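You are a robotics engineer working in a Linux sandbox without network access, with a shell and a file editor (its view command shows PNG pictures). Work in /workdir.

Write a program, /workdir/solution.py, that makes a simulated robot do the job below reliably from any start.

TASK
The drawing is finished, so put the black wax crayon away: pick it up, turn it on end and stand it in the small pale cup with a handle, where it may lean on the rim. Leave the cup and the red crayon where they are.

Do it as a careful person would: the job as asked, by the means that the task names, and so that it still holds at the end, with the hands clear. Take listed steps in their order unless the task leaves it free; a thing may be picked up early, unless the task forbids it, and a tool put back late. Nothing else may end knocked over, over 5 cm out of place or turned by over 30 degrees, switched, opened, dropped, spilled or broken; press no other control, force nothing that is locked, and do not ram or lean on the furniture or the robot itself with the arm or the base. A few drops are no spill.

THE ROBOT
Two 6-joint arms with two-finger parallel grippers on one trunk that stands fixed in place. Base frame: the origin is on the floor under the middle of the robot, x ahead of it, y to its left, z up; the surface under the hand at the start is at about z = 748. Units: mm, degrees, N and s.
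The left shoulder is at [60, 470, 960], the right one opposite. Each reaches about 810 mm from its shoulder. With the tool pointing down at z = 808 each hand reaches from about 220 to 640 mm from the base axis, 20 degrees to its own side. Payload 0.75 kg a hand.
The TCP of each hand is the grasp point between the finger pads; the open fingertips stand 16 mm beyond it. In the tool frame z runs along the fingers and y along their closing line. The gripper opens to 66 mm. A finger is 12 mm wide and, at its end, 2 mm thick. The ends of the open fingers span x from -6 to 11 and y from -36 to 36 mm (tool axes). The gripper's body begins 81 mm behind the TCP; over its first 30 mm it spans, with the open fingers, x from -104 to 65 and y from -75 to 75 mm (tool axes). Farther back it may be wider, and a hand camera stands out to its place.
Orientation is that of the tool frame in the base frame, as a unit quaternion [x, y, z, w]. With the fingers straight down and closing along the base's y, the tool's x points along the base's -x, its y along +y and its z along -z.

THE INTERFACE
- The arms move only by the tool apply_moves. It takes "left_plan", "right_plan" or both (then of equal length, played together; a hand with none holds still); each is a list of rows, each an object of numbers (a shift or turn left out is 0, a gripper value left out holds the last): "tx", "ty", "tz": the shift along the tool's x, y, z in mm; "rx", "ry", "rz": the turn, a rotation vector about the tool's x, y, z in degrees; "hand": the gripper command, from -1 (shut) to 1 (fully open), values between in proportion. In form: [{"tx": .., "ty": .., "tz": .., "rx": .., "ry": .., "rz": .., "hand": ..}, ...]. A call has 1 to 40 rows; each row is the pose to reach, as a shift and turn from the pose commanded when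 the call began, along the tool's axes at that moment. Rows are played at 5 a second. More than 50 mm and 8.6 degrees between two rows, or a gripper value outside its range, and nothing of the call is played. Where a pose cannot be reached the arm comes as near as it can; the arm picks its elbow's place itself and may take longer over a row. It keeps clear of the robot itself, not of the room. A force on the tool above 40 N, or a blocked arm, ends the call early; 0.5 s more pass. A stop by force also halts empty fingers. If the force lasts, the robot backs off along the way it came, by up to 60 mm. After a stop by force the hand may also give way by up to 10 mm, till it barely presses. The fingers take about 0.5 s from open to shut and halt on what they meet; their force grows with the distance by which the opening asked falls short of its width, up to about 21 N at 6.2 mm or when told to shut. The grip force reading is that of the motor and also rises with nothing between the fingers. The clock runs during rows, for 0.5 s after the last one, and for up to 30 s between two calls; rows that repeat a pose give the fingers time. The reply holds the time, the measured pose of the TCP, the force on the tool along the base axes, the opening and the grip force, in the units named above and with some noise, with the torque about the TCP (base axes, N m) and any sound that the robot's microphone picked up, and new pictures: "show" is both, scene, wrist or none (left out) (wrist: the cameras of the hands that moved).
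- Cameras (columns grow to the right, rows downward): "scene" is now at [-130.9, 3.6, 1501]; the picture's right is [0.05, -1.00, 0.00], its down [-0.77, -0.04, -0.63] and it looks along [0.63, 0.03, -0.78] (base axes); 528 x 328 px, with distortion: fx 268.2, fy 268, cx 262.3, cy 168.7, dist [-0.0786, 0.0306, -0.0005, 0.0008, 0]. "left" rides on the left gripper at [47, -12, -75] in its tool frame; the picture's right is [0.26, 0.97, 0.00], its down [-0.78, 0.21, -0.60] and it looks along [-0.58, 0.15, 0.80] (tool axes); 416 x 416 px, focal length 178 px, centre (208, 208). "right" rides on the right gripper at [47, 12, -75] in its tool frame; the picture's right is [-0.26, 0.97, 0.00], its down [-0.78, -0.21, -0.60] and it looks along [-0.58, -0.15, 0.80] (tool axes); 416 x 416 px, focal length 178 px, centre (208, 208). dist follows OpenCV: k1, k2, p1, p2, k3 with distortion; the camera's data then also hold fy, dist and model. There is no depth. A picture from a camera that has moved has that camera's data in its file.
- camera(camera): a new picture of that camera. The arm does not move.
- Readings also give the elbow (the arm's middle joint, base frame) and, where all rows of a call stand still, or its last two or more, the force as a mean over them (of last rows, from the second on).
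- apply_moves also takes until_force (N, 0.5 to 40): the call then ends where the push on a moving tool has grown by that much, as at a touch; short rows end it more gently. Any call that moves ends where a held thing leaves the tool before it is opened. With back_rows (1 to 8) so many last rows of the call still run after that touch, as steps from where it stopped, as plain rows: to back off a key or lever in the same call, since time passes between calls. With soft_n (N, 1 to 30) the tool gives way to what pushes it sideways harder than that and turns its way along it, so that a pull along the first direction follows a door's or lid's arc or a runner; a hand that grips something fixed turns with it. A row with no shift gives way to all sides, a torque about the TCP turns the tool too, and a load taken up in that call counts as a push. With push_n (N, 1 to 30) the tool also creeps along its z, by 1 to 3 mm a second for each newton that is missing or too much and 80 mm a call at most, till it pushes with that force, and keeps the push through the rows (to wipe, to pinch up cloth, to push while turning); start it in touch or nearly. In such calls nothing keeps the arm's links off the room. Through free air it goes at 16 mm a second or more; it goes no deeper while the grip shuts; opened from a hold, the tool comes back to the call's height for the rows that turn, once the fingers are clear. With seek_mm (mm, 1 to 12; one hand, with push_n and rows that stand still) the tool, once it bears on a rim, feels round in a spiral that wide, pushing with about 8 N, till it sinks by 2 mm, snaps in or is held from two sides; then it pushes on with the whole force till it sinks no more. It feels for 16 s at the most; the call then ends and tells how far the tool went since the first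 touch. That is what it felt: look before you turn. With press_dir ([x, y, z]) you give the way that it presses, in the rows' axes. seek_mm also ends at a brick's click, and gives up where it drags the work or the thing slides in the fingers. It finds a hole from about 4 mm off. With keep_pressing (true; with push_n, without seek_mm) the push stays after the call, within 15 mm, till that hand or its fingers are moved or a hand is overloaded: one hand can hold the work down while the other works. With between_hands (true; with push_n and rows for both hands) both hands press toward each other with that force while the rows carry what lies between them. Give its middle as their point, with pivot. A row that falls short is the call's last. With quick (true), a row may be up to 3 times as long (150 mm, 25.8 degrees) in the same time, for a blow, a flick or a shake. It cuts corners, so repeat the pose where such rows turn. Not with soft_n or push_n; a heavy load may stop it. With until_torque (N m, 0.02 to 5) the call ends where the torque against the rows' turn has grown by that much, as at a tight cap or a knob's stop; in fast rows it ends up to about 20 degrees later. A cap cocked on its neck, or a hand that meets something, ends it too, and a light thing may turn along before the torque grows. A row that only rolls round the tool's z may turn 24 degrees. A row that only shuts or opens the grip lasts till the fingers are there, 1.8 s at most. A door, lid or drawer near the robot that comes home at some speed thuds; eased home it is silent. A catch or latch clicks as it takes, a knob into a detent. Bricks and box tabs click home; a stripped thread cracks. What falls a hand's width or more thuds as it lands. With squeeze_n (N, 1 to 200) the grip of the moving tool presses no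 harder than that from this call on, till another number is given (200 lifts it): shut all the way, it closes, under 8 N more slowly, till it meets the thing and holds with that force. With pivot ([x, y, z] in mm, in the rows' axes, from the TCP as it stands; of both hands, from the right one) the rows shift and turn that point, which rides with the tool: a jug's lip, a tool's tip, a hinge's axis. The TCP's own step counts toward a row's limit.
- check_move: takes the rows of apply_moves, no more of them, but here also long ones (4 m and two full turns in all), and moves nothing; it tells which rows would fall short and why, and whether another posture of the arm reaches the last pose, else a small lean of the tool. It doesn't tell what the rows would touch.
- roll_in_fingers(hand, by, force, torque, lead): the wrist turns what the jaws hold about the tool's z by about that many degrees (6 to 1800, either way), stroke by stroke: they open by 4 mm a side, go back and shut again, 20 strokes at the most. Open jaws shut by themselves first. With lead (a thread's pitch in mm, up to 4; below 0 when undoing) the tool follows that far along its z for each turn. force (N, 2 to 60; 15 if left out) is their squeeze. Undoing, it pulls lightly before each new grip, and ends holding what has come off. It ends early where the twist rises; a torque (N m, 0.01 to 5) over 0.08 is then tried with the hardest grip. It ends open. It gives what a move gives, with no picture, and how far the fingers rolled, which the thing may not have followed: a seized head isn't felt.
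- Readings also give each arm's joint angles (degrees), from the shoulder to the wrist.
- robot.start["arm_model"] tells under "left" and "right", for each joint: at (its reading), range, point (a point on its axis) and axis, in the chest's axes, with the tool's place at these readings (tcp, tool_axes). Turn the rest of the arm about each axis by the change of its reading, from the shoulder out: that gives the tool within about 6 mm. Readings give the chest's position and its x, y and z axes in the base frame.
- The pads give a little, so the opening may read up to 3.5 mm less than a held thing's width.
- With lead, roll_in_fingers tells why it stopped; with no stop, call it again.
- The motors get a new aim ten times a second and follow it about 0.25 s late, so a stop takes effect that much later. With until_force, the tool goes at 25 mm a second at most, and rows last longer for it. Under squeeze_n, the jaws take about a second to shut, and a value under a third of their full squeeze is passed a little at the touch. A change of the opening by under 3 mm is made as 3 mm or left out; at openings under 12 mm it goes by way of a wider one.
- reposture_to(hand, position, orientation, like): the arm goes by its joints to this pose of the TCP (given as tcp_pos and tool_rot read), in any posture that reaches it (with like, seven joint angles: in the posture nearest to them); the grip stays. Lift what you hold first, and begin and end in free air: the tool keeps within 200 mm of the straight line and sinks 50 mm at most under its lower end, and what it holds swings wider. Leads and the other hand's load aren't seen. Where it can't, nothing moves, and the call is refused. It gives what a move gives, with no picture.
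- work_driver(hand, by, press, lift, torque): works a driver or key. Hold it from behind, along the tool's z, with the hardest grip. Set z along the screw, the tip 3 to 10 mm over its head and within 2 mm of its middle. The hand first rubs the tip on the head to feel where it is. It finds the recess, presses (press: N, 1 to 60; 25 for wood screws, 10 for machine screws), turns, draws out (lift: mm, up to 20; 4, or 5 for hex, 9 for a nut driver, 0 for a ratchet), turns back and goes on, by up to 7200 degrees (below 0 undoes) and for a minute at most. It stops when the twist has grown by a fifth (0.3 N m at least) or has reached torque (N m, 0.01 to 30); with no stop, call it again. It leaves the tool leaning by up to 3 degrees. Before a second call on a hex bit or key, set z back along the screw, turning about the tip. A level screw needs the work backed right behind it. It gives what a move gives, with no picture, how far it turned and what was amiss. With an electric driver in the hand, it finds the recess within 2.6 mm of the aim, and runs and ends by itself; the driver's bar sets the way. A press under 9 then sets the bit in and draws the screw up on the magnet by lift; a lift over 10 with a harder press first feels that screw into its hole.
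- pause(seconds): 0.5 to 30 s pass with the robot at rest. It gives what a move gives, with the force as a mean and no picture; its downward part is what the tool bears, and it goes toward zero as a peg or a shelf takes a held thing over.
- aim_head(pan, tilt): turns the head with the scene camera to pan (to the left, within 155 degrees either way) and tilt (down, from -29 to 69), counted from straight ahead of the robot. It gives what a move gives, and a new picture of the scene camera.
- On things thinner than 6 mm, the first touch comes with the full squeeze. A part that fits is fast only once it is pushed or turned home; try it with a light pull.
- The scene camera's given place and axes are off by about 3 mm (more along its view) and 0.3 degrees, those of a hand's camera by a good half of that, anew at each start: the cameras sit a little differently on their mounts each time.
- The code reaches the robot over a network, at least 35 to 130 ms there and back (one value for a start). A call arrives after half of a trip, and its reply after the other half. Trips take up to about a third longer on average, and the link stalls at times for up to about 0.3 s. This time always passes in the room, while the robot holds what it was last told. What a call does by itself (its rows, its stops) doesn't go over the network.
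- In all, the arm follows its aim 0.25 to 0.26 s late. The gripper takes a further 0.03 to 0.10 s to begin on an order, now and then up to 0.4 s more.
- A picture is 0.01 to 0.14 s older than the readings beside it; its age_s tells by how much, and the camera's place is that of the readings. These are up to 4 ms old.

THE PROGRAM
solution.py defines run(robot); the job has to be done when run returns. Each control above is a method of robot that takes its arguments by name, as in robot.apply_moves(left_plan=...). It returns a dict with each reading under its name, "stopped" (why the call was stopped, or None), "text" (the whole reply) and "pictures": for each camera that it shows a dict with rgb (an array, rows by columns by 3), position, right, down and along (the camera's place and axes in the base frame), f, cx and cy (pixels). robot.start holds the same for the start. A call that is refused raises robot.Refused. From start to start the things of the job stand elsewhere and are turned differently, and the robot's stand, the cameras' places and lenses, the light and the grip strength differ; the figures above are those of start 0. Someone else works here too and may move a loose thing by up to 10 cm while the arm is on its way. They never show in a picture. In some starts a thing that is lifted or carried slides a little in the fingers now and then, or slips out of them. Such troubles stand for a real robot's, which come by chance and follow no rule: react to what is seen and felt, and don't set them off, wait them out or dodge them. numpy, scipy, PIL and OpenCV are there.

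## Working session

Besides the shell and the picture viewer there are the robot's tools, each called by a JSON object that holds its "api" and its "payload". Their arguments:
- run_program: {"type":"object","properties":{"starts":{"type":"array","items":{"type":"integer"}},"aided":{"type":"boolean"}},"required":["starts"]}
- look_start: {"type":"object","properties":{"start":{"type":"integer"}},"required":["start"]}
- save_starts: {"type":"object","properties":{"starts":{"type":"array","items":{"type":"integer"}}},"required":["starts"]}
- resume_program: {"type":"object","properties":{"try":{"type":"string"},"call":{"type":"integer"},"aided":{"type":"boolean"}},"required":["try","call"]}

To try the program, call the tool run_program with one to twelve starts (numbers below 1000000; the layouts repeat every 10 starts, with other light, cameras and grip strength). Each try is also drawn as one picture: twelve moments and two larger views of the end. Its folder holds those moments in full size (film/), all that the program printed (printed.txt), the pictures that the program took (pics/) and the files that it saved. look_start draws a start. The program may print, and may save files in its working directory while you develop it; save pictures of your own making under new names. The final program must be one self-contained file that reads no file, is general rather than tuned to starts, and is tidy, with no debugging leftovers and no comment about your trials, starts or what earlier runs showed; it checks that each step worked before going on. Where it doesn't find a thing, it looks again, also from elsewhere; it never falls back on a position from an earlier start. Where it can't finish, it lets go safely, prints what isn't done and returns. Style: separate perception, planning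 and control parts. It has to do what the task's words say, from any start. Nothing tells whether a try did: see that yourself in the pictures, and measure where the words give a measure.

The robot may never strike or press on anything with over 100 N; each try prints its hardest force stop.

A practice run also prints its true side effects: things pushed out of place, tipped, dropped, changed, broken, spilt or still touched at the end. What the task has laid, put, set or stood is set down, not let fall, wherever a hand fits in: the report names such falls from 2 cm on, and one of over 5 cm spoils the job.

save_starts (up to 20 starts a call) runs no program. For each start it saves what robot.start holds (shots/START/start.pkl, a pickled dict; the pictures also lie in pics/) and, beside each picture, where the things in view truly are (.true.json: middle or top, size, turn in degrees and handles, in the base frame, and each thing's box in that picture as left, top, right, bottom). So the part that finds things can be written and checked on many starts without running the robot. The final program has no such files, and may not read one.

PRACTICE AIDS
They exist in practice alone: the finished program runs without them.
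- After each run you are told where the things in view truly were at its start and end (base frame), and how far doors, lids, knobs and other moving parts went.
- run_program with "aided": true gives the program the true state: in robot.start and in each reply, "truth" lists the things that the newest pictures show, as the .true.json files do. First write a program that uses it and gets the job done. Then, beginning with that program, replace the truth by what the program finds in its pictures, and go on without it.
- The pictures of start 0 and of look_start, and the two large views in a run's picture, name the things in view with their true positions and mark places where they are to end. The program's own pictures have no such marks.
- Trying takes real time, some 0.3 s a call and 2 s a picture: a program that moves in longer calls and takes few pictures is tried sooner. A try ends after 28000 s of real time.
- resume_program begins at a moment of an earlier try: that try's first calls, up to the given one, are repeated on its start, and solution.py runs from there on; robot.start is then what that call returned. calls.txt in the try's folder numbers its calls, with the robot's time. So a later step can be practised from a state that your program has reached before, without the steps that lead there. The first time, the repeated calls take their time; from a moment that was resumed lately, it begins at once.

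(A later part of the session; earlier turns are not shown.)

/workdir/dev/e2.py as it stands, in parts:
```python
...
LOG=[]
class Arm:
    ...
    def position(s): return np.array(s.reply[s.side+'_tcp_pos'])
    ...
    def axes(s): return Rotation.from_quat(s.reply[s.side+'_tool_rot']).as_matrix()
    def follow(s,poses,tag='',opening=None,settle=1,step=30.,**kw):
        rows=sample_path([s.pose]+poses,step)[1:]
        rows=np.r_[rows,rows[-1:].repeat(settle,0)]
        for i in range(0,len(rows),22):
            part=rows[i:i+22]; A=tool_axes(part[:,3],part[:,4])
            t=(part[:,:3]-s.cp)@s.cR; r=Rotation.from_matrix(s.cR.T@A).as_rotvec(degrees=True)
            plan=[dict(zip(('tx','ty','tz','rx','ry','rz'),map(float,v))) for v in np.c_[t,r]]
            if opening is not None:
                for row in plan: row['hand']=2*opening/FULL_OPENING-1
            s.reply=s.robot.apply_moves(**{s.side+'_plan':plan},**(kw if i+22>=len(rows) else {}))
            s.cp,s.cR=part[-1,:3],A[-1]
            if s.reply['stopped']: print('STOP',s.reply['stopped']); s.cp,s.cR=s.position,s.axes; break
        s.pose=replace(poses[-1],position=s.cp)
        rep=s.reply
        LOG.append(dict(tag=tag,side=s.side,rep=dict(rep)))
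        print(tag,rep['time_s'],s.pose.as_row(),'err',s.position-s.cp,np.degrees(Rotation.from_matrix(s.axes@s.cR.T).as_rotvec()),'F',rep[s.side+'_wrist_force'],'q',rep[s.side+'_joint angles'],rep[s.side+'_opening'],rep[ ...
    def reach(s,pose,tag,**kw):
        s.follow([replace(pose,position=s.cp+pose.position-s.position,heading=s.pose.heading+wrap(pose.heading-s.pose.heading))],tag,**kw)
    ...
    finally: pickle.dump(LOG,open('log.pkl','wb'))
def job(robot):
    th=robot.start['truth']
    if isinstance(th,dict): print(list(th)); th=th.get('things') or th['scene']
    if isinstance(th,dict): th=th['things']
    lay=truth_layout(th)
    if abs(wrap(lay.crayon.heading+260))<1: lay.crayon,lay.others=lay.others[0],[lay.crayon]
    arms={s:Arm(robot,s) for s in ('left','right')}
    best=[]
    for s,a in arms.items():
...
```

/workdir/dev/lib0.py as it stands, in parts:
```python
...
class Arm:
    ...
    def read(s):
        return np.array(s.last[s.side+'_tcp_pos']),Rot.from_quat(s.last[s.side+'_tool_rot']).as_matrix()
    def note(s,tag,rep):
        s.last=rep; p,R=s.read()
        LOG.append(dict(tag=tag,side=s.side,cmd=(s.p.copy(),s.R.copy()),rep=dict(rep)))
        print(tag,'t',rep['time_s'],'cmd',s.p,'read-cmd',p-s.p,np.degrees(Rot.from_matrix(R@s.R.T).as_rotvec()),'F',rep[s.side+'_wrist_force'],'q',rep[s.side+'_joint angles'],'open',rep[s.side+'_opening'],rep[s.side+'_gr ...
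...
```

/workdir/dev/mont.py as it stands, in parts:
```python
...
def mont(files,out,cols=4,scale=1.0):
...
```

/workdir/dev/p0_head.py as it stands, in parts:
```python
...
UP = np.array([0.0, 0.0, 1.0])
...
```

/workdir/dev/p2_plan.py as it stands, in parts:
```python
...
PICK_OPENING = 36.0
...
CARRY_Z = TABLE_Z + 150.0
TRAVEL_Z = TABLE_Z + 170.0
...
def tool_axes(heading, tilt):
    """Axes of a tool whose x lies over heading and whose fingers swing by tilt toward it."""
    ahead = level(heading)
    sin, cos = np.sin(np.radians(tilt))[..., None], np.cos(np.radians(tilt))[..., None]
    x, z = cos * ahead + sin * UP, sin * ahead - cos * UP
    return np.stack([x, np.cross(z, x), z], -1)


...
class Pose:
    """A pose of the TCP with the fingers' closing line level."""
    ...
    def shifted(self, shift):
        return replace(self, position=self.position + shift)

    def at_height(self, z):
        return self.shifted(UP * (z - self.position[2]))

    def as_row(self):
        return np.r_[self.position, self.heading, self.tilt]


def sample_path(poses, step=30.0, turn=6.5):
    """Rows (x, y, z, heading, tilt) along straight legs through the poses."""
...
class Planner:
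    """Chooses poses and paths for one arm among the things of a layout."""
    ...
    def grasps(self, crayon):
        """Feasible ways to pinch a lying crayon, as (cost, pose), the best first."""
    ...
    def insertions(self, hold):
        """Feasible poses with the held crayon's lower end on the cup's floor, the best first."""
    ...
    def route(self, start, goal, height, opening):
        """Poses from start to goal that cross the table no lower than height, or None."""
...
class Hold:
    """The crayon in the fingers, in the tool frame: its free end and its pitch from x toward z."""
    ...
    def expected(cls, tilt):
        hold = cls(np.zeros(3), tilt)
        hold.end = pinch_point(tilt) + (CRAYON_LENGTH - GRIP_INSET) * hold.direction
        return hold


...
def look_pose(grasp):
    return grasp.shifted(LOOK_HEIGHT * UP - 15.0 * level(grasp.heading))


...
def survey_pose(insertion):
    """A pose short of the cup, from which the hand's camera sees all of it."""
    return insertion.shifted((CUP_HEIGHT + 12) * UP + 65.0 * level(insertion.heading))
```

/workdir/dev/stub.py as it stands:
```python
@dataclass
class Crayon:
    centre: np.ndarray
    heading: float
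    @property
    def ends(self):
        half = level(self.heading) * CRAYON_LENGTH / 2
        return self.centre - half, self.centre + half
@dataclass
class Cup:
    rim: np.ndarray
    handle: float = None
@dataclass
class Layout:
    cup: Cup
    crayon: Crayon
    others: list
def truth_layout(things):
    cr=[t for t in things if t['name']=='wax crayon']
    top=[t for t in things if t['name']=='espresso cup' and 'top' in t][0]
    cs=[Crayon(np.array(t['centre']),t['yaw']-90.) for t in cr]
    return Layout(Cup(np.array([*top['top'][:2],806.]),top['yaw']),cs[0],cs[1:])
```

View /workdir/tmp/m0.png

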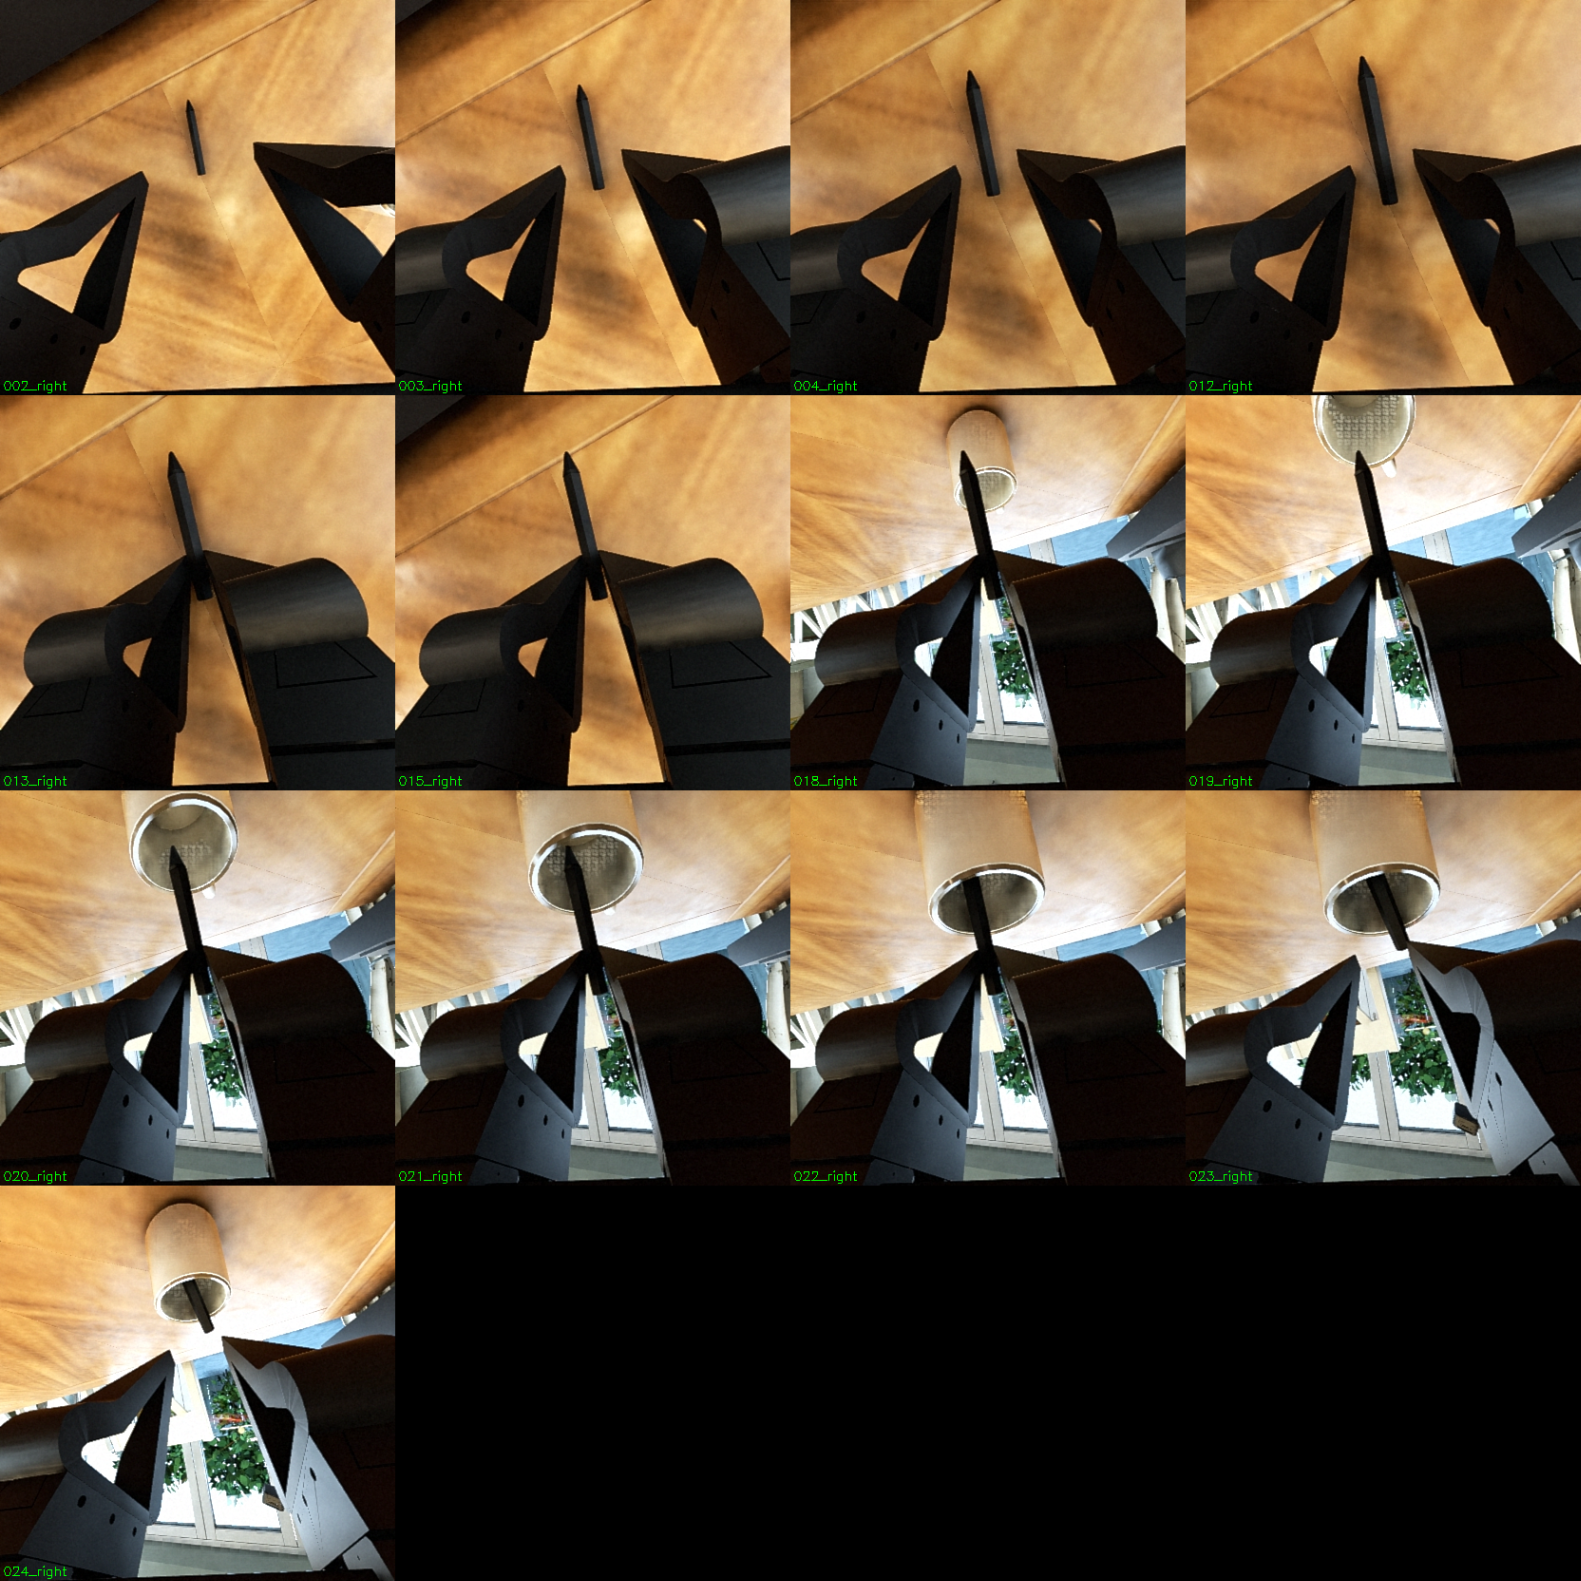

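View /workdir/tmp/m.png

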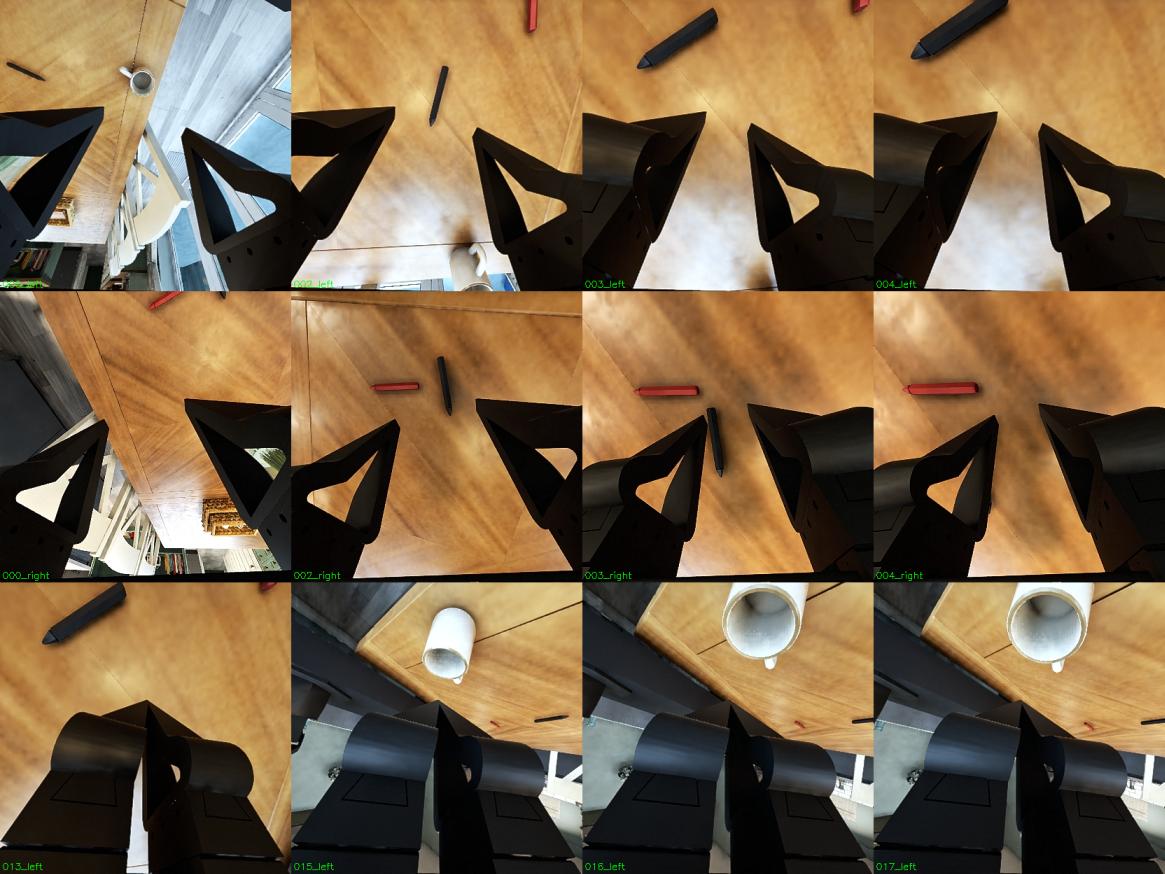

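```bash
cd /workdir; python3 - <<'E'
s=open('dev/e2.py').read()
s=s.replace("        print(tag,rep['time_s']","        LOG[-1]['cmd']=s.pose.as_row(); s.see(); note(tag,rep['time_s']")
s=s.replace("LOG=[]\n","LOG=[]\nTXT=open('trace.txt','w')\ndef note(*a): print(*a,file=TXT,flush=True)\nW={}\n")
s=s[:s.index('def job(robot)')]
s=s.replace("    def reach(","""    def see(s):
        for t in s.reply.get('truth') or []:
            if t['name']=='espresso cup' and 'top' in t: W['cup']=Cup(np.array([*t['top'][:2],806.]),t['yaw'])
            if t['name']=='wax crayon':
                c=Crayon(np.array(t['centre']),t['yaw']-90.)
                if abs(t['yaw']+170)<1.5 and t['tilt']==0: W['red']=[c]
                else: W['black']=c; W['raw']=t
    def reach(""")
s+='''
def lay(): return Layout(W['cup'],W['black'],W.get('red',[]))
def job(robot):
    arms={s:Arm(robot,s) for s in ('left','right')}
    arms['left'].see()
    for attempt in range(5):
        L=lay(); best=[]
        for s,a in arms.items():
            P=Planner(a.kin,L); g=P.grasps(L.crayon)
            if g:
                ins=P.insertions(Hold.expected(g[0][1].tilt))
                if ins: best.append((g[0][0]+ins[0][0],s,g[0][1],ins[0][1],P))
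        if not best: print('no plan'); return
        _,s,g,ins,P=min(best,key=lambda b:b[0])
        a=arms[s]; o=arms['left' if s=='right' else 'right']
        o.follow([o.pose.at_height(max(o.pose.position[2],900)),Pose(np.array([320,o.kin.shoulder[1]*0.92,1000.]),o.pose.heading,0.)],'park')
        a.follow(P.route(a.pose,look_pose(g),TRAVEL_Z,66),'look',show='both',opening=66)
        moved=lambda: np.linalg.norm(W['black'].centre-L.crayon.centre)>3
        if not moved(): a.reach(g.shifted(35*UP),'near',show='both',opening=PICK_OPENING)
        if not moved(): a.reach(g.shifted(12*UP),'nearer',show='both')
        if moved():
            print('crayon moved',W['black'].centre-L.crayon.centre)
            a.follow([a.pose.at_height(900)],'up',show='both',settle=5); continue
        for k in range(12):
            z=a.position[2]
            a.follow([a.pose.shifted(-3*UP)],'down',settle=0)
            if z-a.position[2]<1.2 and k: break
        a.follow([a.pose],'touch',show='wrist')
        a.follow([a.pose],'shut',opening=0,settle=3)
        a.follow([a.pose.shifted(60*UP)],'lift',show='wrist'); note(W['raw'])
        held=lambda: a.reply[s+'_opening']>5
        if not held():
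            print('lost at lift'); a.follow([a.pose.at_height(900)],'up',show='both',settle=5); continue
        for k in range(3):
            cup=W['cup']; P=Planner(a.kin,lay()); ins=P.insertions(Hold.expected(g.tilt))[0][1]
            cm=lambda: np.linalg.norm(W['cup'].rim-cup.rim)>3
            a.follow(P.route(a.pose,survey_pose(ins),CARRY_Z-30,11),'survey',show='both'); note(W['raw'])
            if not cm() and held(): a.reach(ins.shifted(66*UP),'over',show='both')
            if not cm() or not held(): break
            print('cup moved',W['cup'].rim-cup.rim)
        if not held():
            print('lost on the way'); a.follow([a.pose.at_height(950)],'up',show='both',settle=5); continue
        a.reach(ins.shifted(42*UP),'in1',show='wrist')
        a.reach(ins.shifted(20*UP),'in2',show='wrist')
        a.reach(ins.shifted(4*UP),'in3',show='both'); note(W['raw'])
        a.follow([a.pose],'open',show='wrist',opening=30,settle=3)
        a.follow([a.pose.shifted(-50*a.pose.axes[:,2]+20*UP)],'back',show='both'); print(W['raw'])
        return
'''
open('dev/e3.py','w').write(s)
E
cat dev/p0_head.py dev/stub.py dev/p2_plan.py dev/e3.py > solution.py
```

```text
(no output)
```

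{"api": "run_program", "payload": {"starts": [1,2,3,4,5,6,7,8,9,10,11,12], "aided": true}}

```text
start 1: the program ran to its end; ended at 33 s after 20 calls; force stops 0; side effects: none; picture: runs/004_start1/film.png
truly, at the start (base frame, mm): wax crayon middle [376.0, -103.0, 753.0], turned 47.0 degrees; espresso cup top [248.0, 45.0, 755.0], turned -120.0 degrees; espresso cup middle [239.0, 30.0, 777.0], turned -120.0 degrees; wax crayon middle [343.0, -301.0, 753.0], turned -170.0 degrees
truly, at the end (base frame, mm): wax crayon middle [243.0, 56.0, 793.0], turned -158.0 degrees; espresso cup top [248.0, 45.0, 755.0], turned -120.0 degrees; espresso cup middle [239.0, 30.0, 777.0], turned -120.0 degrees; wax crayon middle [343.0, -301.0, 753.0], turned -170.0 degrees
{'name': 'wax crayon', 'centre': [243.0, 56.0, 793.0], 'size': [11.0, 83.0, 11.0], 'yaw': -158.0, 'tilt': 63, 'foot_top_z': [753.0, 832.0]}

start 2: the program ran to its end; ended at 32 s after 19 calls; force stops 0; side effects: none; picture: runs/004_start2/film.png
truly, at the start (base frame, mm): wax crayon middle [457.0, 59.0, 753.0], turned -11.0 degrees; espresso cup top [387.0, 352.0, 755.0], turned -103.0 degrees; espresso cup middle [383.0, 335.0, 777.0], turned -103.0 degrees
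truly, at the end (base frame, mm): wax crayon middle [377.0, 345.0, 794.0], turned 114.0 degrees; espresso cup top [387.0, 352.0, 755.0], turned -103.0 degrees; espresso cup middle [383.0, 335.0, 777.0], turned -103.0 degrees; wax crayon middle [340.0, -78.0, 753.0], turned -170.0 degrees
{'name': 'wax crayon', 'centre': [377.0, 345.0, 794.0], 'size': [11.0, 83.0, 11.0], 'yaw': 114.0, 'tilt': 66, 'foot_top_z': [754.0, 834.0]}

start 3: the program ran to its end; ended at 26 s after 16 calls; force stops 0; side effects: none; picture: runs/004_start3/film.png
truly, at the start (base frame, mm): wax crayon middle [307.0, -81.0, 753.0], turned -111.0 degrees; espresso cup top [458.0, -12.0, 755.0], turned -63.0 degrees; espresso cup middle [466.0, -27.0, 777.0], turned -63.0 degrees; wax crayon middle [471.0, -251.0, 753.0], turned -170.0 degrees; cut glass vase middle [770.0, -55.0, 866.0], turned 90.0 degrees
truly, at the end (base frame, mm): wax crayon middle [454.0, 44.0, 754.0], turned 127.0 degrees; espresso cup top [458.0, -19.0, 755.0], turned -63.0 degrees; espresso cup middle [466.0, -34.0, 777.0], turned -63.0 degrees; cut glass vase middle [770.0, -55.0, 866.0], turned 90.0 degrees
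{'name': 'wax crayon', 'centre': [454.0, 44.0, 754.0], 'size': [11.0, 83.0, 11.0], 'yaw': 127.0, 'tilt': 137, 'foot_top_z': [746.0, 761.0]}

start 4: the program ran to its end; ended at 30 s after 19 calls; force stops 0; side effects: none; picture: runs/004_start4/film.png
truly, at the start (base frame, mm): wax crayon middle [330.0, -246.0, 753.0], turned -69.0 degrees; espresso cup top [277.0, 10.0, 755.0], turned -150.0 degrees; espresso cup middle [262.0, 1.0, 777.0], turned -150.0 degrees; wax crayon middle [340.0, -328.0, 753.0], turned -170.0 degrees
truly, at the end (base frame, mm): wax crayon middle [275.0, 24.0, 795.0], turned 29.0 degrees; espresso cup top [277.0, 10.0, 755.0], turned -149.0 degrees; espresso cup middle [262.0, 1.0, 777.0], turned -149.0 degrees; wax crayon middle [340.0, -328.0, 753.0], turned -170.0 degrees
{'name': 'wax crayon', 'centre': [275.0, 24.0, 795.0], 'size': [11.0, 83.0, 11.0], 'yaw': 29.0, 'tilt': 73, 'foot_top_z': [754.0, 835.0]}

start 5: the program ran to its end; ended at 28 s after 17 calls; force stops 0; side effects: none; picture: runs/004_start5/film.png
truly, at the start (base frame, mm): wax crayon middle [270.0, 131.0, 753.0], turned 34.0 degrees; espresso cup top [376.0, 91.0, 755.0], turned 24.0 degrees; espresso cup middle [392.0, 98.0, 777.0], turned 24.0 degrees; wax crayon middle [340.0, -92.0, 753.0], turned -170.0 degrees; cut glass vase middle [770.0, -55.0, 866.0], turned 90.0 degrees
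truly, at the end (base frame, mm): wax crayon middle [370.0, 77.0, 792.0], turned -24.0 degrees; espresso cup top [370.0, 89.0, 755.0], turned 26.0 degrees; espresso cup middle [386.0, 97.0, 777.0], turned 26.0 degrees; wax crayon middle [340.0, -92.0, 753.0], turned -170.0 degrees; cut glass vase middle [770.0, -55.0, 866.0], turned 90.0 degrees
{'name': 'wax crayon', 'centre': [370.0, 77.0, 792.0], 'size': [11.0, 83.0, 11.0], 'yaw': -24.0, 'tilt': 71, 'foot_top_z': [752.0, 833.0]}

start 6: the program ran to its end; ended at 29 s after 19 calls; force stops 0; side effects: none; picture: runs/004_start6/film.png
truly, at the start (base frame, mm): wax crayon middle [269.0, -49.0, 753.0], turned 60.0 degrees; espresso cup top [403.0, 84.0, 755.0], turned 22.0 degrees; wax crayon middle [390.0, -165.0, 753.0], turned -170.0 degrees; espresso cup middle [419.0, 91.0, 777.0], turned 22.0 degrees
truly, at the end (base frame, mm): wax crayon middle [398.0, 86.0, 788.0], turned 169.0 degrees; espresso cup top [401.0, 84.0, 755.0], turned 27.0 degrees; espresso cup middle [416.0, 92.0, 777.0], turned 27.0 degrees; wax crayon middle [390.0, -165.0, 753.0], turned -170.0 degrees; cut glass vase middle [820.0, -55.0, 866.0], turned 90.0 degrees
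{'name': 'wax crayon', 'centre': [398.0, 86.0, 788.0], 'size': [11.0, 83.0, 11.0], 'yaw': 169.0, 'tilt': 53, 'foot_top_z': [751.0, 824.0]}

start 7: the program ran to its end; ended at 31 s after 20 calls; force stops 0; side effects: none; picture: runs/004_start7/film.png
truly, at the start (base frame, mm): wax crayon middle [384.0, -207.0, 753.0], turned 124.0 degrees; espresso cup top [286.0, 110.0, 755.0], turned 147.0 degrees; espresso cup middle [271.0, 120.0, 777.0], turned 147.0 degrees; wax crayon middle [340.0, -293.0, 753.0], turned -170.0 degrees
truly, at the end (base frame, mm): wax crayon middle [280.0, 122.0, 793.0], turned -168.0 degrees; espresso cup top [285.0, 109.0, 755.0], turned 149.0 degrees; espresso cup middle [270.0, 118.0, 777.0], turned 149.0 degrees; wax crayon middle [340.0, -293.0, 753.0], turned -170.0 degrees
{'name': 'wax crayon', 'centre': [280.0, 122.0, 793.0], 'size': [11.0, 83.0, 11.0], 'yaw': -168.0, 'tilt': 65, 'foot_top_z': [753.0, 833.0]}

start 8: the program ran to its end; ended at 49 s after 30 calls; force stops 0; side effects: none; picture: runs/004_start8/film.png
truly, at the start (base frame, mm): wax crayon middle [375.0, 50.0, 753.0], turned -135.0 degrees; espresso cup top [356.0, 210.0, 755.0], turned -19.0 degrees; wax crayon middle [340.0, -52.0, 753.0], turned -170.0 degrees; espresso cup middle [372.0, 205.0, 777.0], turned -19.0 degrees
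truly, at the end (base frame, mm): wax crayon middle [354.0, 208.0, 788.0], turned -18.0 degrees; espresso cup top [356.0, 210.0, 755.0], turned -19.0 degrees; espresso cup middle [372.0, 205.0, 777.0], turned -19.0 degrees; wax crayon middle [340.0, -52.0, 753.0], turned -170.0 degrees; cut glass vase middle [770.0, -5.0, 866.0], turned 90.0 degrees
lost at lift
{'name': 'wax crayon', 'centre': [354.0, 208.0, 788.0], 'size': [11.0, 83.0, 11.0], 'yaw': -18.0, 'tilt': 65, 'foot_top_z': [751.0, 825.0]}

start 9: the program ran to its end; ended at 11 s after 4 calls; force stops 0; side effects: none; picture: runs/004_start9/film.png
truly, at the start (base frame, mm): wax crayon middle [306.0, -14.0, 753.0], turned -14.0 degrees; espresso cup top [328.0, 117.0, 755.0], turned -92.0 degrees; espresso cup middle [327.0, 100.0, 777.0], turned -92.0 degrees; wax crayon middle [309.0, -301.0, 753.0], turned -170.0 degrees
truly, at the end (base frame, mm): wax crayon middle [222.0, -38.0, 754.0], turned 169.0 degrees; espresso cup top [328.0, 117.0, 755.0], turned -92.0 degrees; espresso cup middle [327.0, 100.0, 777.0], turned -92.0 degrees; wax crayon middle [309.0, -301.0, 753.0], turned -170.0 degrees
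crayon moved [-66. -27.   1.]
no plan

start 10: the program ran to its end; ended at 40 s after 26 calls; force stops 0; side effects: none; picture: runs/004_start10/film.png
truly, at the start (base frame, mm): wax crayon middle [301.0, -27.0, 753.0], turned 77.0 degrees; espresso cup top [415.0, 116.0, 755.0], turned 92.0 degrees; espresso cup middle [414.0, 133.0, 777.0], turned 92.0 degrees; wax crayon middle [340.0, -318.0, 753.0], turned -170.0 degrees
truly, at the end (base frame, mm): wax crayon middle [419.0, 116.0, 788.0], turned -65.0 degrees; espresso cup top [415.0, 115.0, 755.0], turned 90.0 degrees; espresso cup middle [415.0, 133.0, 777.0], turned 90.0 degrees; cut glass vase middle [770.0, -5.0, 866.0], turned 90.0 degrees; wax crayon middle [340.0, -318.0, 753.0], turned -170.0 degrees
crayon moved [13. 69.  1.]
{'name': 'wax crayon', 'centre': [419.0, 116.0, 788.0], 'size': [11.0, 83.0, 11.0], 'yaw': -65.0, 'tilt': 119, 'foot_top_z': [751.0, 824.0]}

start 11: the program ran to its end; ended at 33 s after 20 calls; force stops 0; side effects: none; picture: runs/004_start11/film.png
truly, at the start (base frame, mm): wax crayon middle [376.0, -103.0, 753.0], turned 47.0 degrees; espresso cup top [248.0, 45.0, 755.0], turned -120.0 degrees; wax crayon middle [343.0, -301.0, 753.0], turned -170.0 degrees; espresso cup middle [239.0, 30.0, 777.0], turned -120.0 degrees; cut glass vase middle [820.0, -105.0, 866.0], turned 90.0 degrees
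truly, at the end (base frame, mm): wax crayon middle [243.0, 56.0, 792.0], turned -164.0 degrees; espresso cup top [248.0, 45.0, 755.0], turned -120.0 degrees; espresso cup middle [239.0, 30.0, 777.0], turned -120.0 degrees; wax crayon middle [343.0, -301.0, 753.0], turned -170.0 degrees
{'name': 'wax crayon', 'centre': [243.0, 56.0, 792.0], 'size': [11.0, 83.0, 11.0], 'yaw': -164.0, 'tilt': 62, 'foot_top_z': [753.0, 832.0]}

start 12: the program ran to its end; ended at 45 s after 24 calls; force stops 0; side effects: none; picture: runs/004_start12/film.png
truly, at the start (base frame, mm): wax crayon middle [457.0, 59.0, 753.0], turned -11.0 degrees; espresso cup top [387.0, 352.0, 755.0], turned -103.0 degrees; espresso cup middle [383.0, 335.0, 777.0], turned -103.0 degrees
truly, at the end (base frame, mm): wax crayon middle [376.0, 342.0, 795.0], turned -11.0 degrees; espresso cup top [387.0, 352.0, 755.0], turned -103.0 degrees; espresso cup middle [383.0, 335.0, 777.0], turned -103.0 degrees; wax crayon middle [340.0, -78.0, 753.0], turned -170.0 degrees
crayon moved [59. 54.  1.]
{'name': 'wax crayon', 'centre': [376.0, 342.0, 795.0], 'size': [11.0, 83.0, 11.0], 'yaw': -11.0, 'tilt': 113, 'foot_top_z': [755.0, 836.0]}
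```

```bash
cd /workdir; cat > dev/logs.py <<'E'
import pickle,glob,numpy as np
def shots(pattern,tags,cam='hand'):
    for d in sorted(glob.glob(pattern),key=lambda s:(s.split('_')[0],int(s.split('start')[-1]))):
        try: log=pickle.load(open(d+'/log.pkl','rb'))
        except Exception: continue
        for i,e in enumerate(log):
            if tags is None or e['tag'] in tags:
                c=e.get('side') if cam=='hand' else cam
                p=(e['rep'].get('pictures') or {}).get(c)
                if p is not None: yield d.split('/')[-1]+':%d:'%i+e['tag'],e,p
E
python3 - <<'E'
import sys; sys.path.insert(0,'dev')
from logs import *; from mont import mont; import cv2
ims=[]
for tag in ('survey','in1','in3'):
    for n,e,p in shots('runs/004_*',[tag]):
        im=p['rgb'][:210,100:316,::-1].copy(); cv2.putText(im,n[9:],(2,205),0,0.4,(0,255,0)); ims.append(im)
mont(ims,'tmp/m.png',7)
E
```

```text
(no output)
```

View /workdir/tmp/m.png

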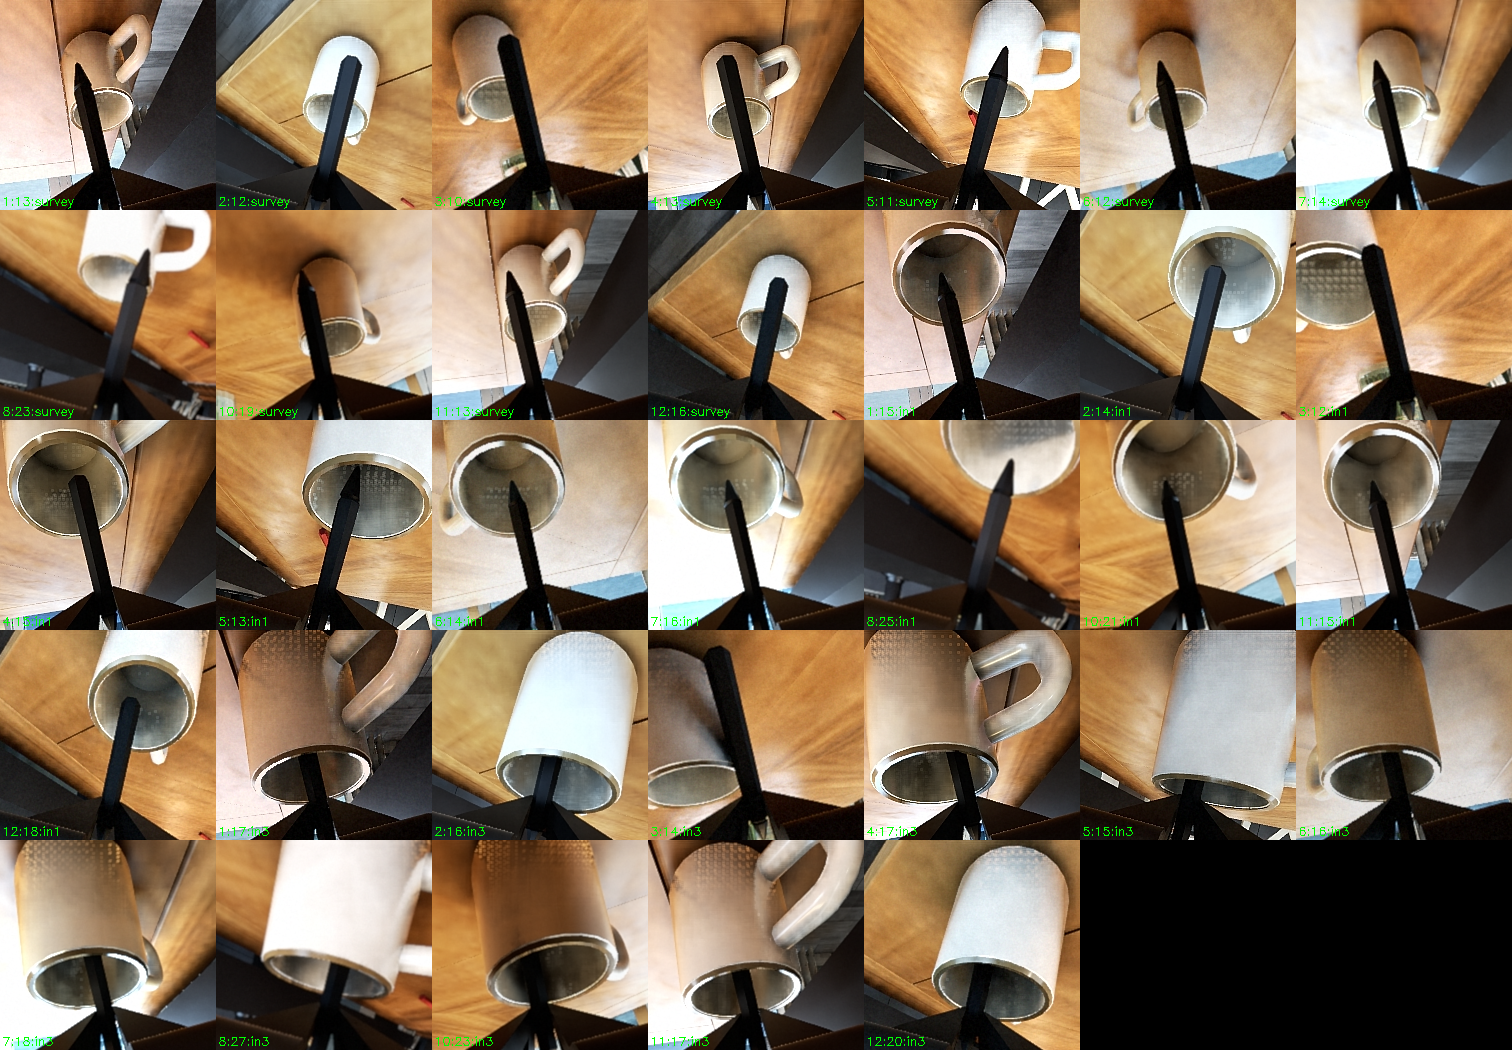

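```bash
cd /workdir; python3 - <<'E'
import sys; sys.path.insert(0,'dev')
from logs import *; from mont import mont; import cv2
ims=[]
for pat,tag in (('runs/004_start2','in1'),('runs/004_start2','back'),('runs/004_start12','in2'),('runs/004_start4','back'),('runs/004_start10','over'),('runs/004_start7','back')):
    for n,e,p in shots(pat,[tag]):
        im=cv2.resize(p['rgb'][:170,130:330,::-1],None,fx=2.5,fy=2.5,interpolation=cv2.INTER_CUBIC); cv2.putText(im,n[9:],(2,405),0,0.4,(0,255,0)); ims.append(im)
mont(ims,'tmp/m.png',3)
E
grep -B3 -A3 "^lift" runs/004_start8/trace.txt | cut -c1-200 | head -9; grep -h "^{" runs/004_start{1,2,4,6,7}/trace.txt | cut -c24-130
```

```text
down 16.8 [ 356.    66.7  768.8 -397.    15. ] err [2.4 1.1 3.4] [ 0.4 -0.2 -0.4] F [-4.1, 3.3, 5.7] q [55.5, 36.9, 0.0, 94.8, -9.0, 34.6, -155.2] 35.9 0.1 []
touch 17.8 [ 356.    66.7  768.8 -397.    15. ] err [2.2 1.1 2.8] [ 0.4 -0.2 -0.4] F [-4.0, 4.9, 5.2] q [55.5, 36.9, 0.0, 94.7, -9.0, 34.6, -155.2] 35.9 0.0 []
shut 19.4 [ 356.    66.7  768.8 -397.    15. ] err [ 4.3 -0.5  6.3] [ 0.1 -0.9  0.1] F [-3.9, 4.8, 9.1] q [55.6, 36.7, 0.0, 94.6, -9.9, 34.4, -154.0] 0.0 25.5 []
lift 20.6 [ 356.    66.7  828.8 -397.    15. ] err [ -0.    7.2 -17.4] [2.4 0.5 0.2] F [-1.5, 1.6, -9.5] q [55.5, 32.1, 0.0, 93.9, -8.5, 42.2, -155.8] 0.0 25.6 []
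{'name': 'wax crayon', 'centre': [379.0, 55.0, 753.0], 'size': [11.0, 83.0, 11.0], 'yaw': -134.0, 'tilt': 15, 'foot_top_z': [747.0, 760.0]}
up 22.8 [ 356.    66.7  900.  -397.    15. ] err [ -0.1   5.3 -16.8] [2.2 0.5 0.3] F [0.9, 0.9, -8.2] q [55.7, 25.4, 0.0, 89.9, -7.2, 52.8, -157.4] 0.0 25.6 []
park 24.2 [ 320.  -432.1 1000.  -179.9    0. ] err [ 1.2  0.1 -4.6] [1.  0.8 0. ] F [6.0, 0.3, -0.2] q [7.4, -16.0, 0.0, 119.4, 1.1, 77.3, 7.1] 65.9 0.1 []
--
down 32.1 [ 362.    69.2  760.8 -396.    15. ] err [0.5 3.7 3.8] [ 0.9 -0.5 -0.2] F [-9.8, 11.9, 10.0] q [54.9, 37.7, 0.0, 95.0, -10.1, 33.8, -153.7] 35.9 0.3 []
'centre': [370.0, -107.0, 790.0], 'size': [11.0, 83.0, 11.0], 'yaw': 46.0, 'tilt': 3, 'foot_top_z': [785.0,
'centre': [268.0, -13.0, 867.0], 'size': [11.0, 83.0, 11.0], 'yaw': -159.0, 'tilt': 73, 'foot_top_z': [826.
'centre': [247.0, 50.0, 799.0], 'size': [11.0, 83.0, 11.0], 'yaw': -159.0, 'tilt': 74, 'foot_top_z': [758.0
'centre': [447.0, 64.0, 785.0], 'size': [11.0, 83.0, 11.0], 'yaw': -11.0, 'tilt': 15, 'foot_top_z': [777.0,
'centre': [429.0, 391.0, 865.0], 'size': [11.0, 83.0, 11.0], 'yaw': 114.0, 'tilt': 72, 'foot_top_z': [824.0
'centre': [379.0, 352.0, 798.0], 'size': [11.0, 83.0, 11.0], 'yaw': 114.0, 'tilt': 72, 'foot_top_z': [756.0
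'centre': [326.0, -252.0, 795.0], 'size': [11.0, 83.0, 11.0], 'yaw': -66.0, 'tilt': 3, 'foot_top_z': [788.0
'centre': [276.0, -51.0, 862.0], 'size': [11.0, 83.0, 11.0], 'yaw': 15.0, 'tilt': 73, 'foot_top_z': [821.0,
'centre': [265.0, 17.0, 798.0], 'size': [11.0, 83.0, 11.0], 'yaw': 15.0, 'tilt': 74, 'foot_top_z': [757.0, 
'centre': [264.0, -56.0, 792.0], 'size': [11.0, 83.0, 11.0], 'yaw': 62.0, 'tilt': 13, 'foot_top_z': [786.0,
'centre': [397.0, 25.0, 866.0], 'size': [11.0, 83.0, 11.0], 'yaw': 169.0, 'tilt': 73, 'foot_top_z': [824.0,
'centre': [398.0, 92.0, 797.0], 'size': [11.0, 83.0, 11.0], 'yaw': 169.0, 'tilt': 74, 'foot_top_z': [756.0,
'centre': [380.0, -215.0, 789.0], 'size': [11.0, 83.0, 11.0], 'yaw': 127.0, 'tilt': 5, 'foot_top_z': [782.0
'centre': [294.0, 49.0, 867.0], 'size': [11.0, 83.0, 11.0], 'yaw': -173.0, 'tilt': 75, 'foot_top_z': [825.0
'centre': [281.0, 117.0, 800.0], 'size': [11.0, 83.0, 11.0], 'yaw': -172.0, 'tilt': 75, 'foot_top_z': [758.
```

View /workdir/tmp/m.png

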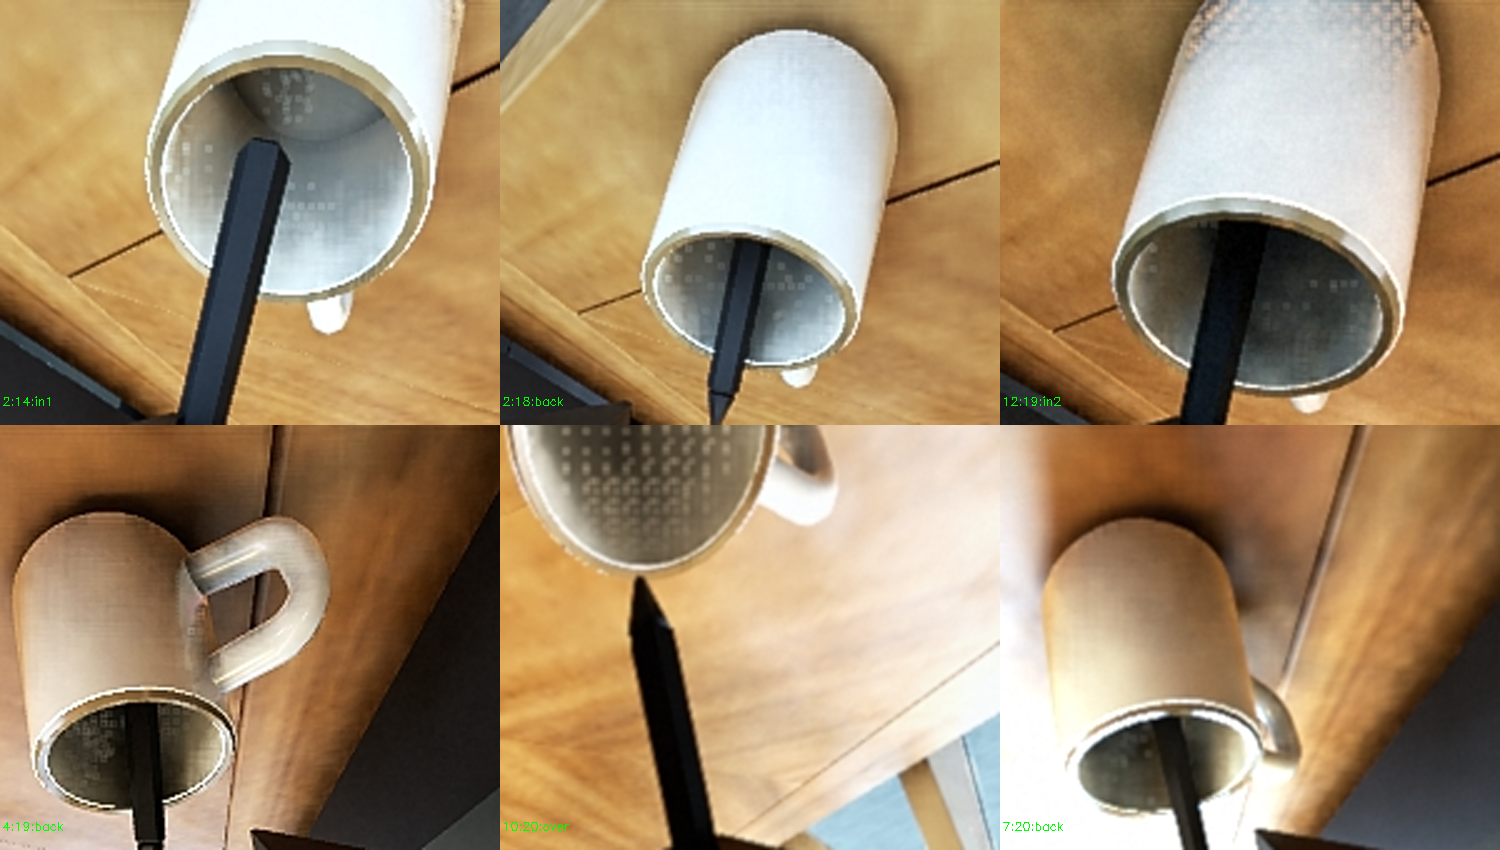

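```bash
cd /workdir; python3 - <<'E'
s=open('dev/e3.py').read()
s=s[:s.index('def lay()')]
s+='''
def job(robot):
    L,R=Arm(robot,'left'),Arm(robot,'right')
    robot.aim_head(pan=0,tilt=55)
    R.follow([Pose(np.array([350,-120,880.]),180.,0.)],'pos',opening=36)
    L.follow([Pose(np.array([340,200,980.]),L.pose.heading-90 if L.pose.heading>0 else L.pose.heading+270,-50.)],'side',show='both')
    R.follow([Pose(np.array([350,-120,880.]),90.,0.)],'pos')
    L.follow([L.pose],'front',show='both')
    R.follow([Pose(np.array([300,-120,880.]),90.,0.)],'pos')
    for x in (280,250,230,215,200,185):
      for tilt in (0,15,28):
        p=Pose(np.array([x,-120,765.]),90.,tilt)
        rows=sample_path([R.pose,p.at_height(880),p])[1:]
        A=tool_axes(rows[:,3],rows[:,4]); t=(rows[:,:3]-R.cp)@R.cR; r=Rotation.from_matrix(R.cR.T@A).as_rotvec(degrees=True)
        plan=[dict(zip(('tx','ty','tz','rx','ry','rz'),map(float,v))) for v in np.c_[t,r]]
        rep=robot.check_move(right_plan=plan)
        note(x,tilt,len(plan),rep['text'][:400].replace('\\n',' | '), list(rep))
    R.follow([Pose(np.array([260,-120,860.]),180.,20.)],'deck',show='both',opening=66)
    R.follow([Pose(np.array([300,-120,860.]),180.,55.)],'deck',show='both')
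'''
open('dev/e4.py','w').write(s)
E
cat dev/p0_head.py dev/stub.py dev/p2_plan.py dev/e4.py > solution.py
```

```text
(no output)
```

{"api": "run_program", "payload": {"starts": [0], "aided": true}}

```text
start 0: the program ran to its end; ended at 31 s after 29 calls; force stops 0; side effects: none; picture: runs/005_start0/film.png
truly, at the start (base frame, mm): wax crayon middle [301.0, -27.0, 753.0], turned 77.0 degrees; espresso cup top [415.0, 116.0, 755.0], turned 92.0 degrees; espresso cup middle [414.0, 133.0, 777.0], turned 92.0 degrees; wax crayon middle [340.0, -318.0, 753.0], turned -170.0 degrees
truly, at the end (base frame, mm): wax crayon middle [301.0, -27.0, 753.0], turned 77.0 degrees; espresso cup top [415.0, 116.0, 755.0], turned 92.0 degrees; espresso cup middle [414.0, 133.0, 777.0], turned 92.0 degrees; wax crayon middle [340.0, -318.0, 753.0], turned -170.0 degrees; cut glass vase middle [770.0, -5.0, 866.0], turned 90.0 degrees
```

```bash
cd /workdir; grep -E "^(280|230|215|200|185) " runs/005_start0/trace.txt | cut -c1-330 | awk 'NR==1||NR>3'| cut -c1-260; python3 - <<'E'
import sys; sys.path.insert(0,'dev')
from logs import *; from mont import mont; import cv2
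from scipy.spatial.transform import Rotation
ims=[]
def proj(p,P):
    R=np.array([p['right'],p['down'],p['along']]); q=(np.atleast_2d(P)-p['position'])@R.T
    return np.c_[p['cx']+p['f']*q[:,0]/q[:,2],p['cy']+p['f']*q[:,1]/q[:,2]]
for n,e,p in shots('runs/005_*',['side','front','deck']):
    im=(255*(p['rgb'][:,:,::-1]/255.)**0.6).astype(np.uint8); im=cv2.resize(im,None,fx=1.7,fy=1.7,interpolation=cv2.INTER_CUBIC)
    if e['tag']!='deck':
        R=Rotation.from_quat(e['rep']['right_tool_rot']).as_matrix(); t=np.array(e['rep']['right_tcp_pos'])
        for z in (-81,-111):
            u=proj(p,t+np.array([[-104,-75,z],[-104,75,z],[65,75,z],[65,-75,z]])@R.T)*1.7
            cv2.polylines(im,[u.astype(np.int32)],True,(0,255,0),1)
        for u in proj(p,t+np.array([[0,18,16],[0,-18,16],[0,0,-200]])@R.T)*1.7: cv2.circle(im,tuple(u.astype(int)),3,(0,0,255),-1)
    ims.append(im[:560])
mont(ims,'tmp/m.png',2)
E
```

```text
280 0 5 every row is in reach ['stopped', 'text', 'every row is in reach', 'truth', 'pictures']
230 0 7 every row is in reach ['stopped', 'text', 'every row is in reach', 'truth', 'pictures']
230 15 7 every row is in reach ['stopped', 'text', 'every row is in reach', 'truth', 'pictures']
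230 28 9 every row is in reach ['stopped', 'text', 'every row is in reach', 'truth', 'pictures']
215 0 7 every row is in reach ['stopped', 'text', 'every row is in reach', 'truth', 'pictures']
215 15 7 right hand would fall short: row 3 (row 3: the arm is stretched; short by 6.0 mm and 1.0 degrees; another posture of the arm reaches the last pose) ['stopped', 'text', 'right hand would fall short', 'truth', 'pictures']
215 28 9 right hand would fall short: row 5 (row 5: the arm is stretched; short by 7.0 mm and 2.0 degrees; another posture of the arm reaches the last pose) ['stopped', 'text', 'right hand would fall short', 'truth', 'pictures']
200 0 8 right hand would fall short: row 4, 5 (row 4: the arm is stretched; short by 17.0 mm and 0.0 degrees; another posture of the arm reaches the last pose) ['stopped', 'text', 'right hand would fall short', 'truth', 'pictures']
200 15 8 right hand would fall short: row 4, 5, 6 (row 4: the arm is stretched; short by 20.0 mm and 3.0 degrees; another posture of the arm reaches the last pose) ['stopped', 'text', 'right hand would fall short', 'truth', 'pictures']
200 28 9 right hand would fall short: row 5, 6, 7, 8, 9 (row 5: the arm is stretched; short by 22.0 mm and 6.0 degrees; no clear posture reaches the last pose from here; it does with the tool turned by [10.0, -9.0, 7.0] degrees about the base axes) ['stopped',
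185 0 8 right hand would fall short: row 3, 4, 5, 6, 7, 8 (row 3: the arm is stretched; short by 4.0 mm and 0.0 degrees; no clear posture reaches the last pose from here; it does with the tool turned by [11.0, -10.0, 0.0] degrees about the base axes) ['stopped
185 15 8 right hand would fall short: row 3, 4, 5, 6, 7, 8 (row 3: the arm is stretched; short by 7.0 mm and 1.0 degrees; no clear posture reaches the last pose from here; it does with the tool turned by [21.0, -20.0, 8.0] degrees about the base axes) ['stoppe
185 28 9 right hand would fall short: row 4, 5, 6, 7, 8, 9 (row 4: the arm is stretched; short by 14.0 mm and 4.0 degrees; no clear posture reaches the last pose from here; it does with the tool turned by [19.0, -18.0, 14.0] degrees about the base axes) ['stop
```

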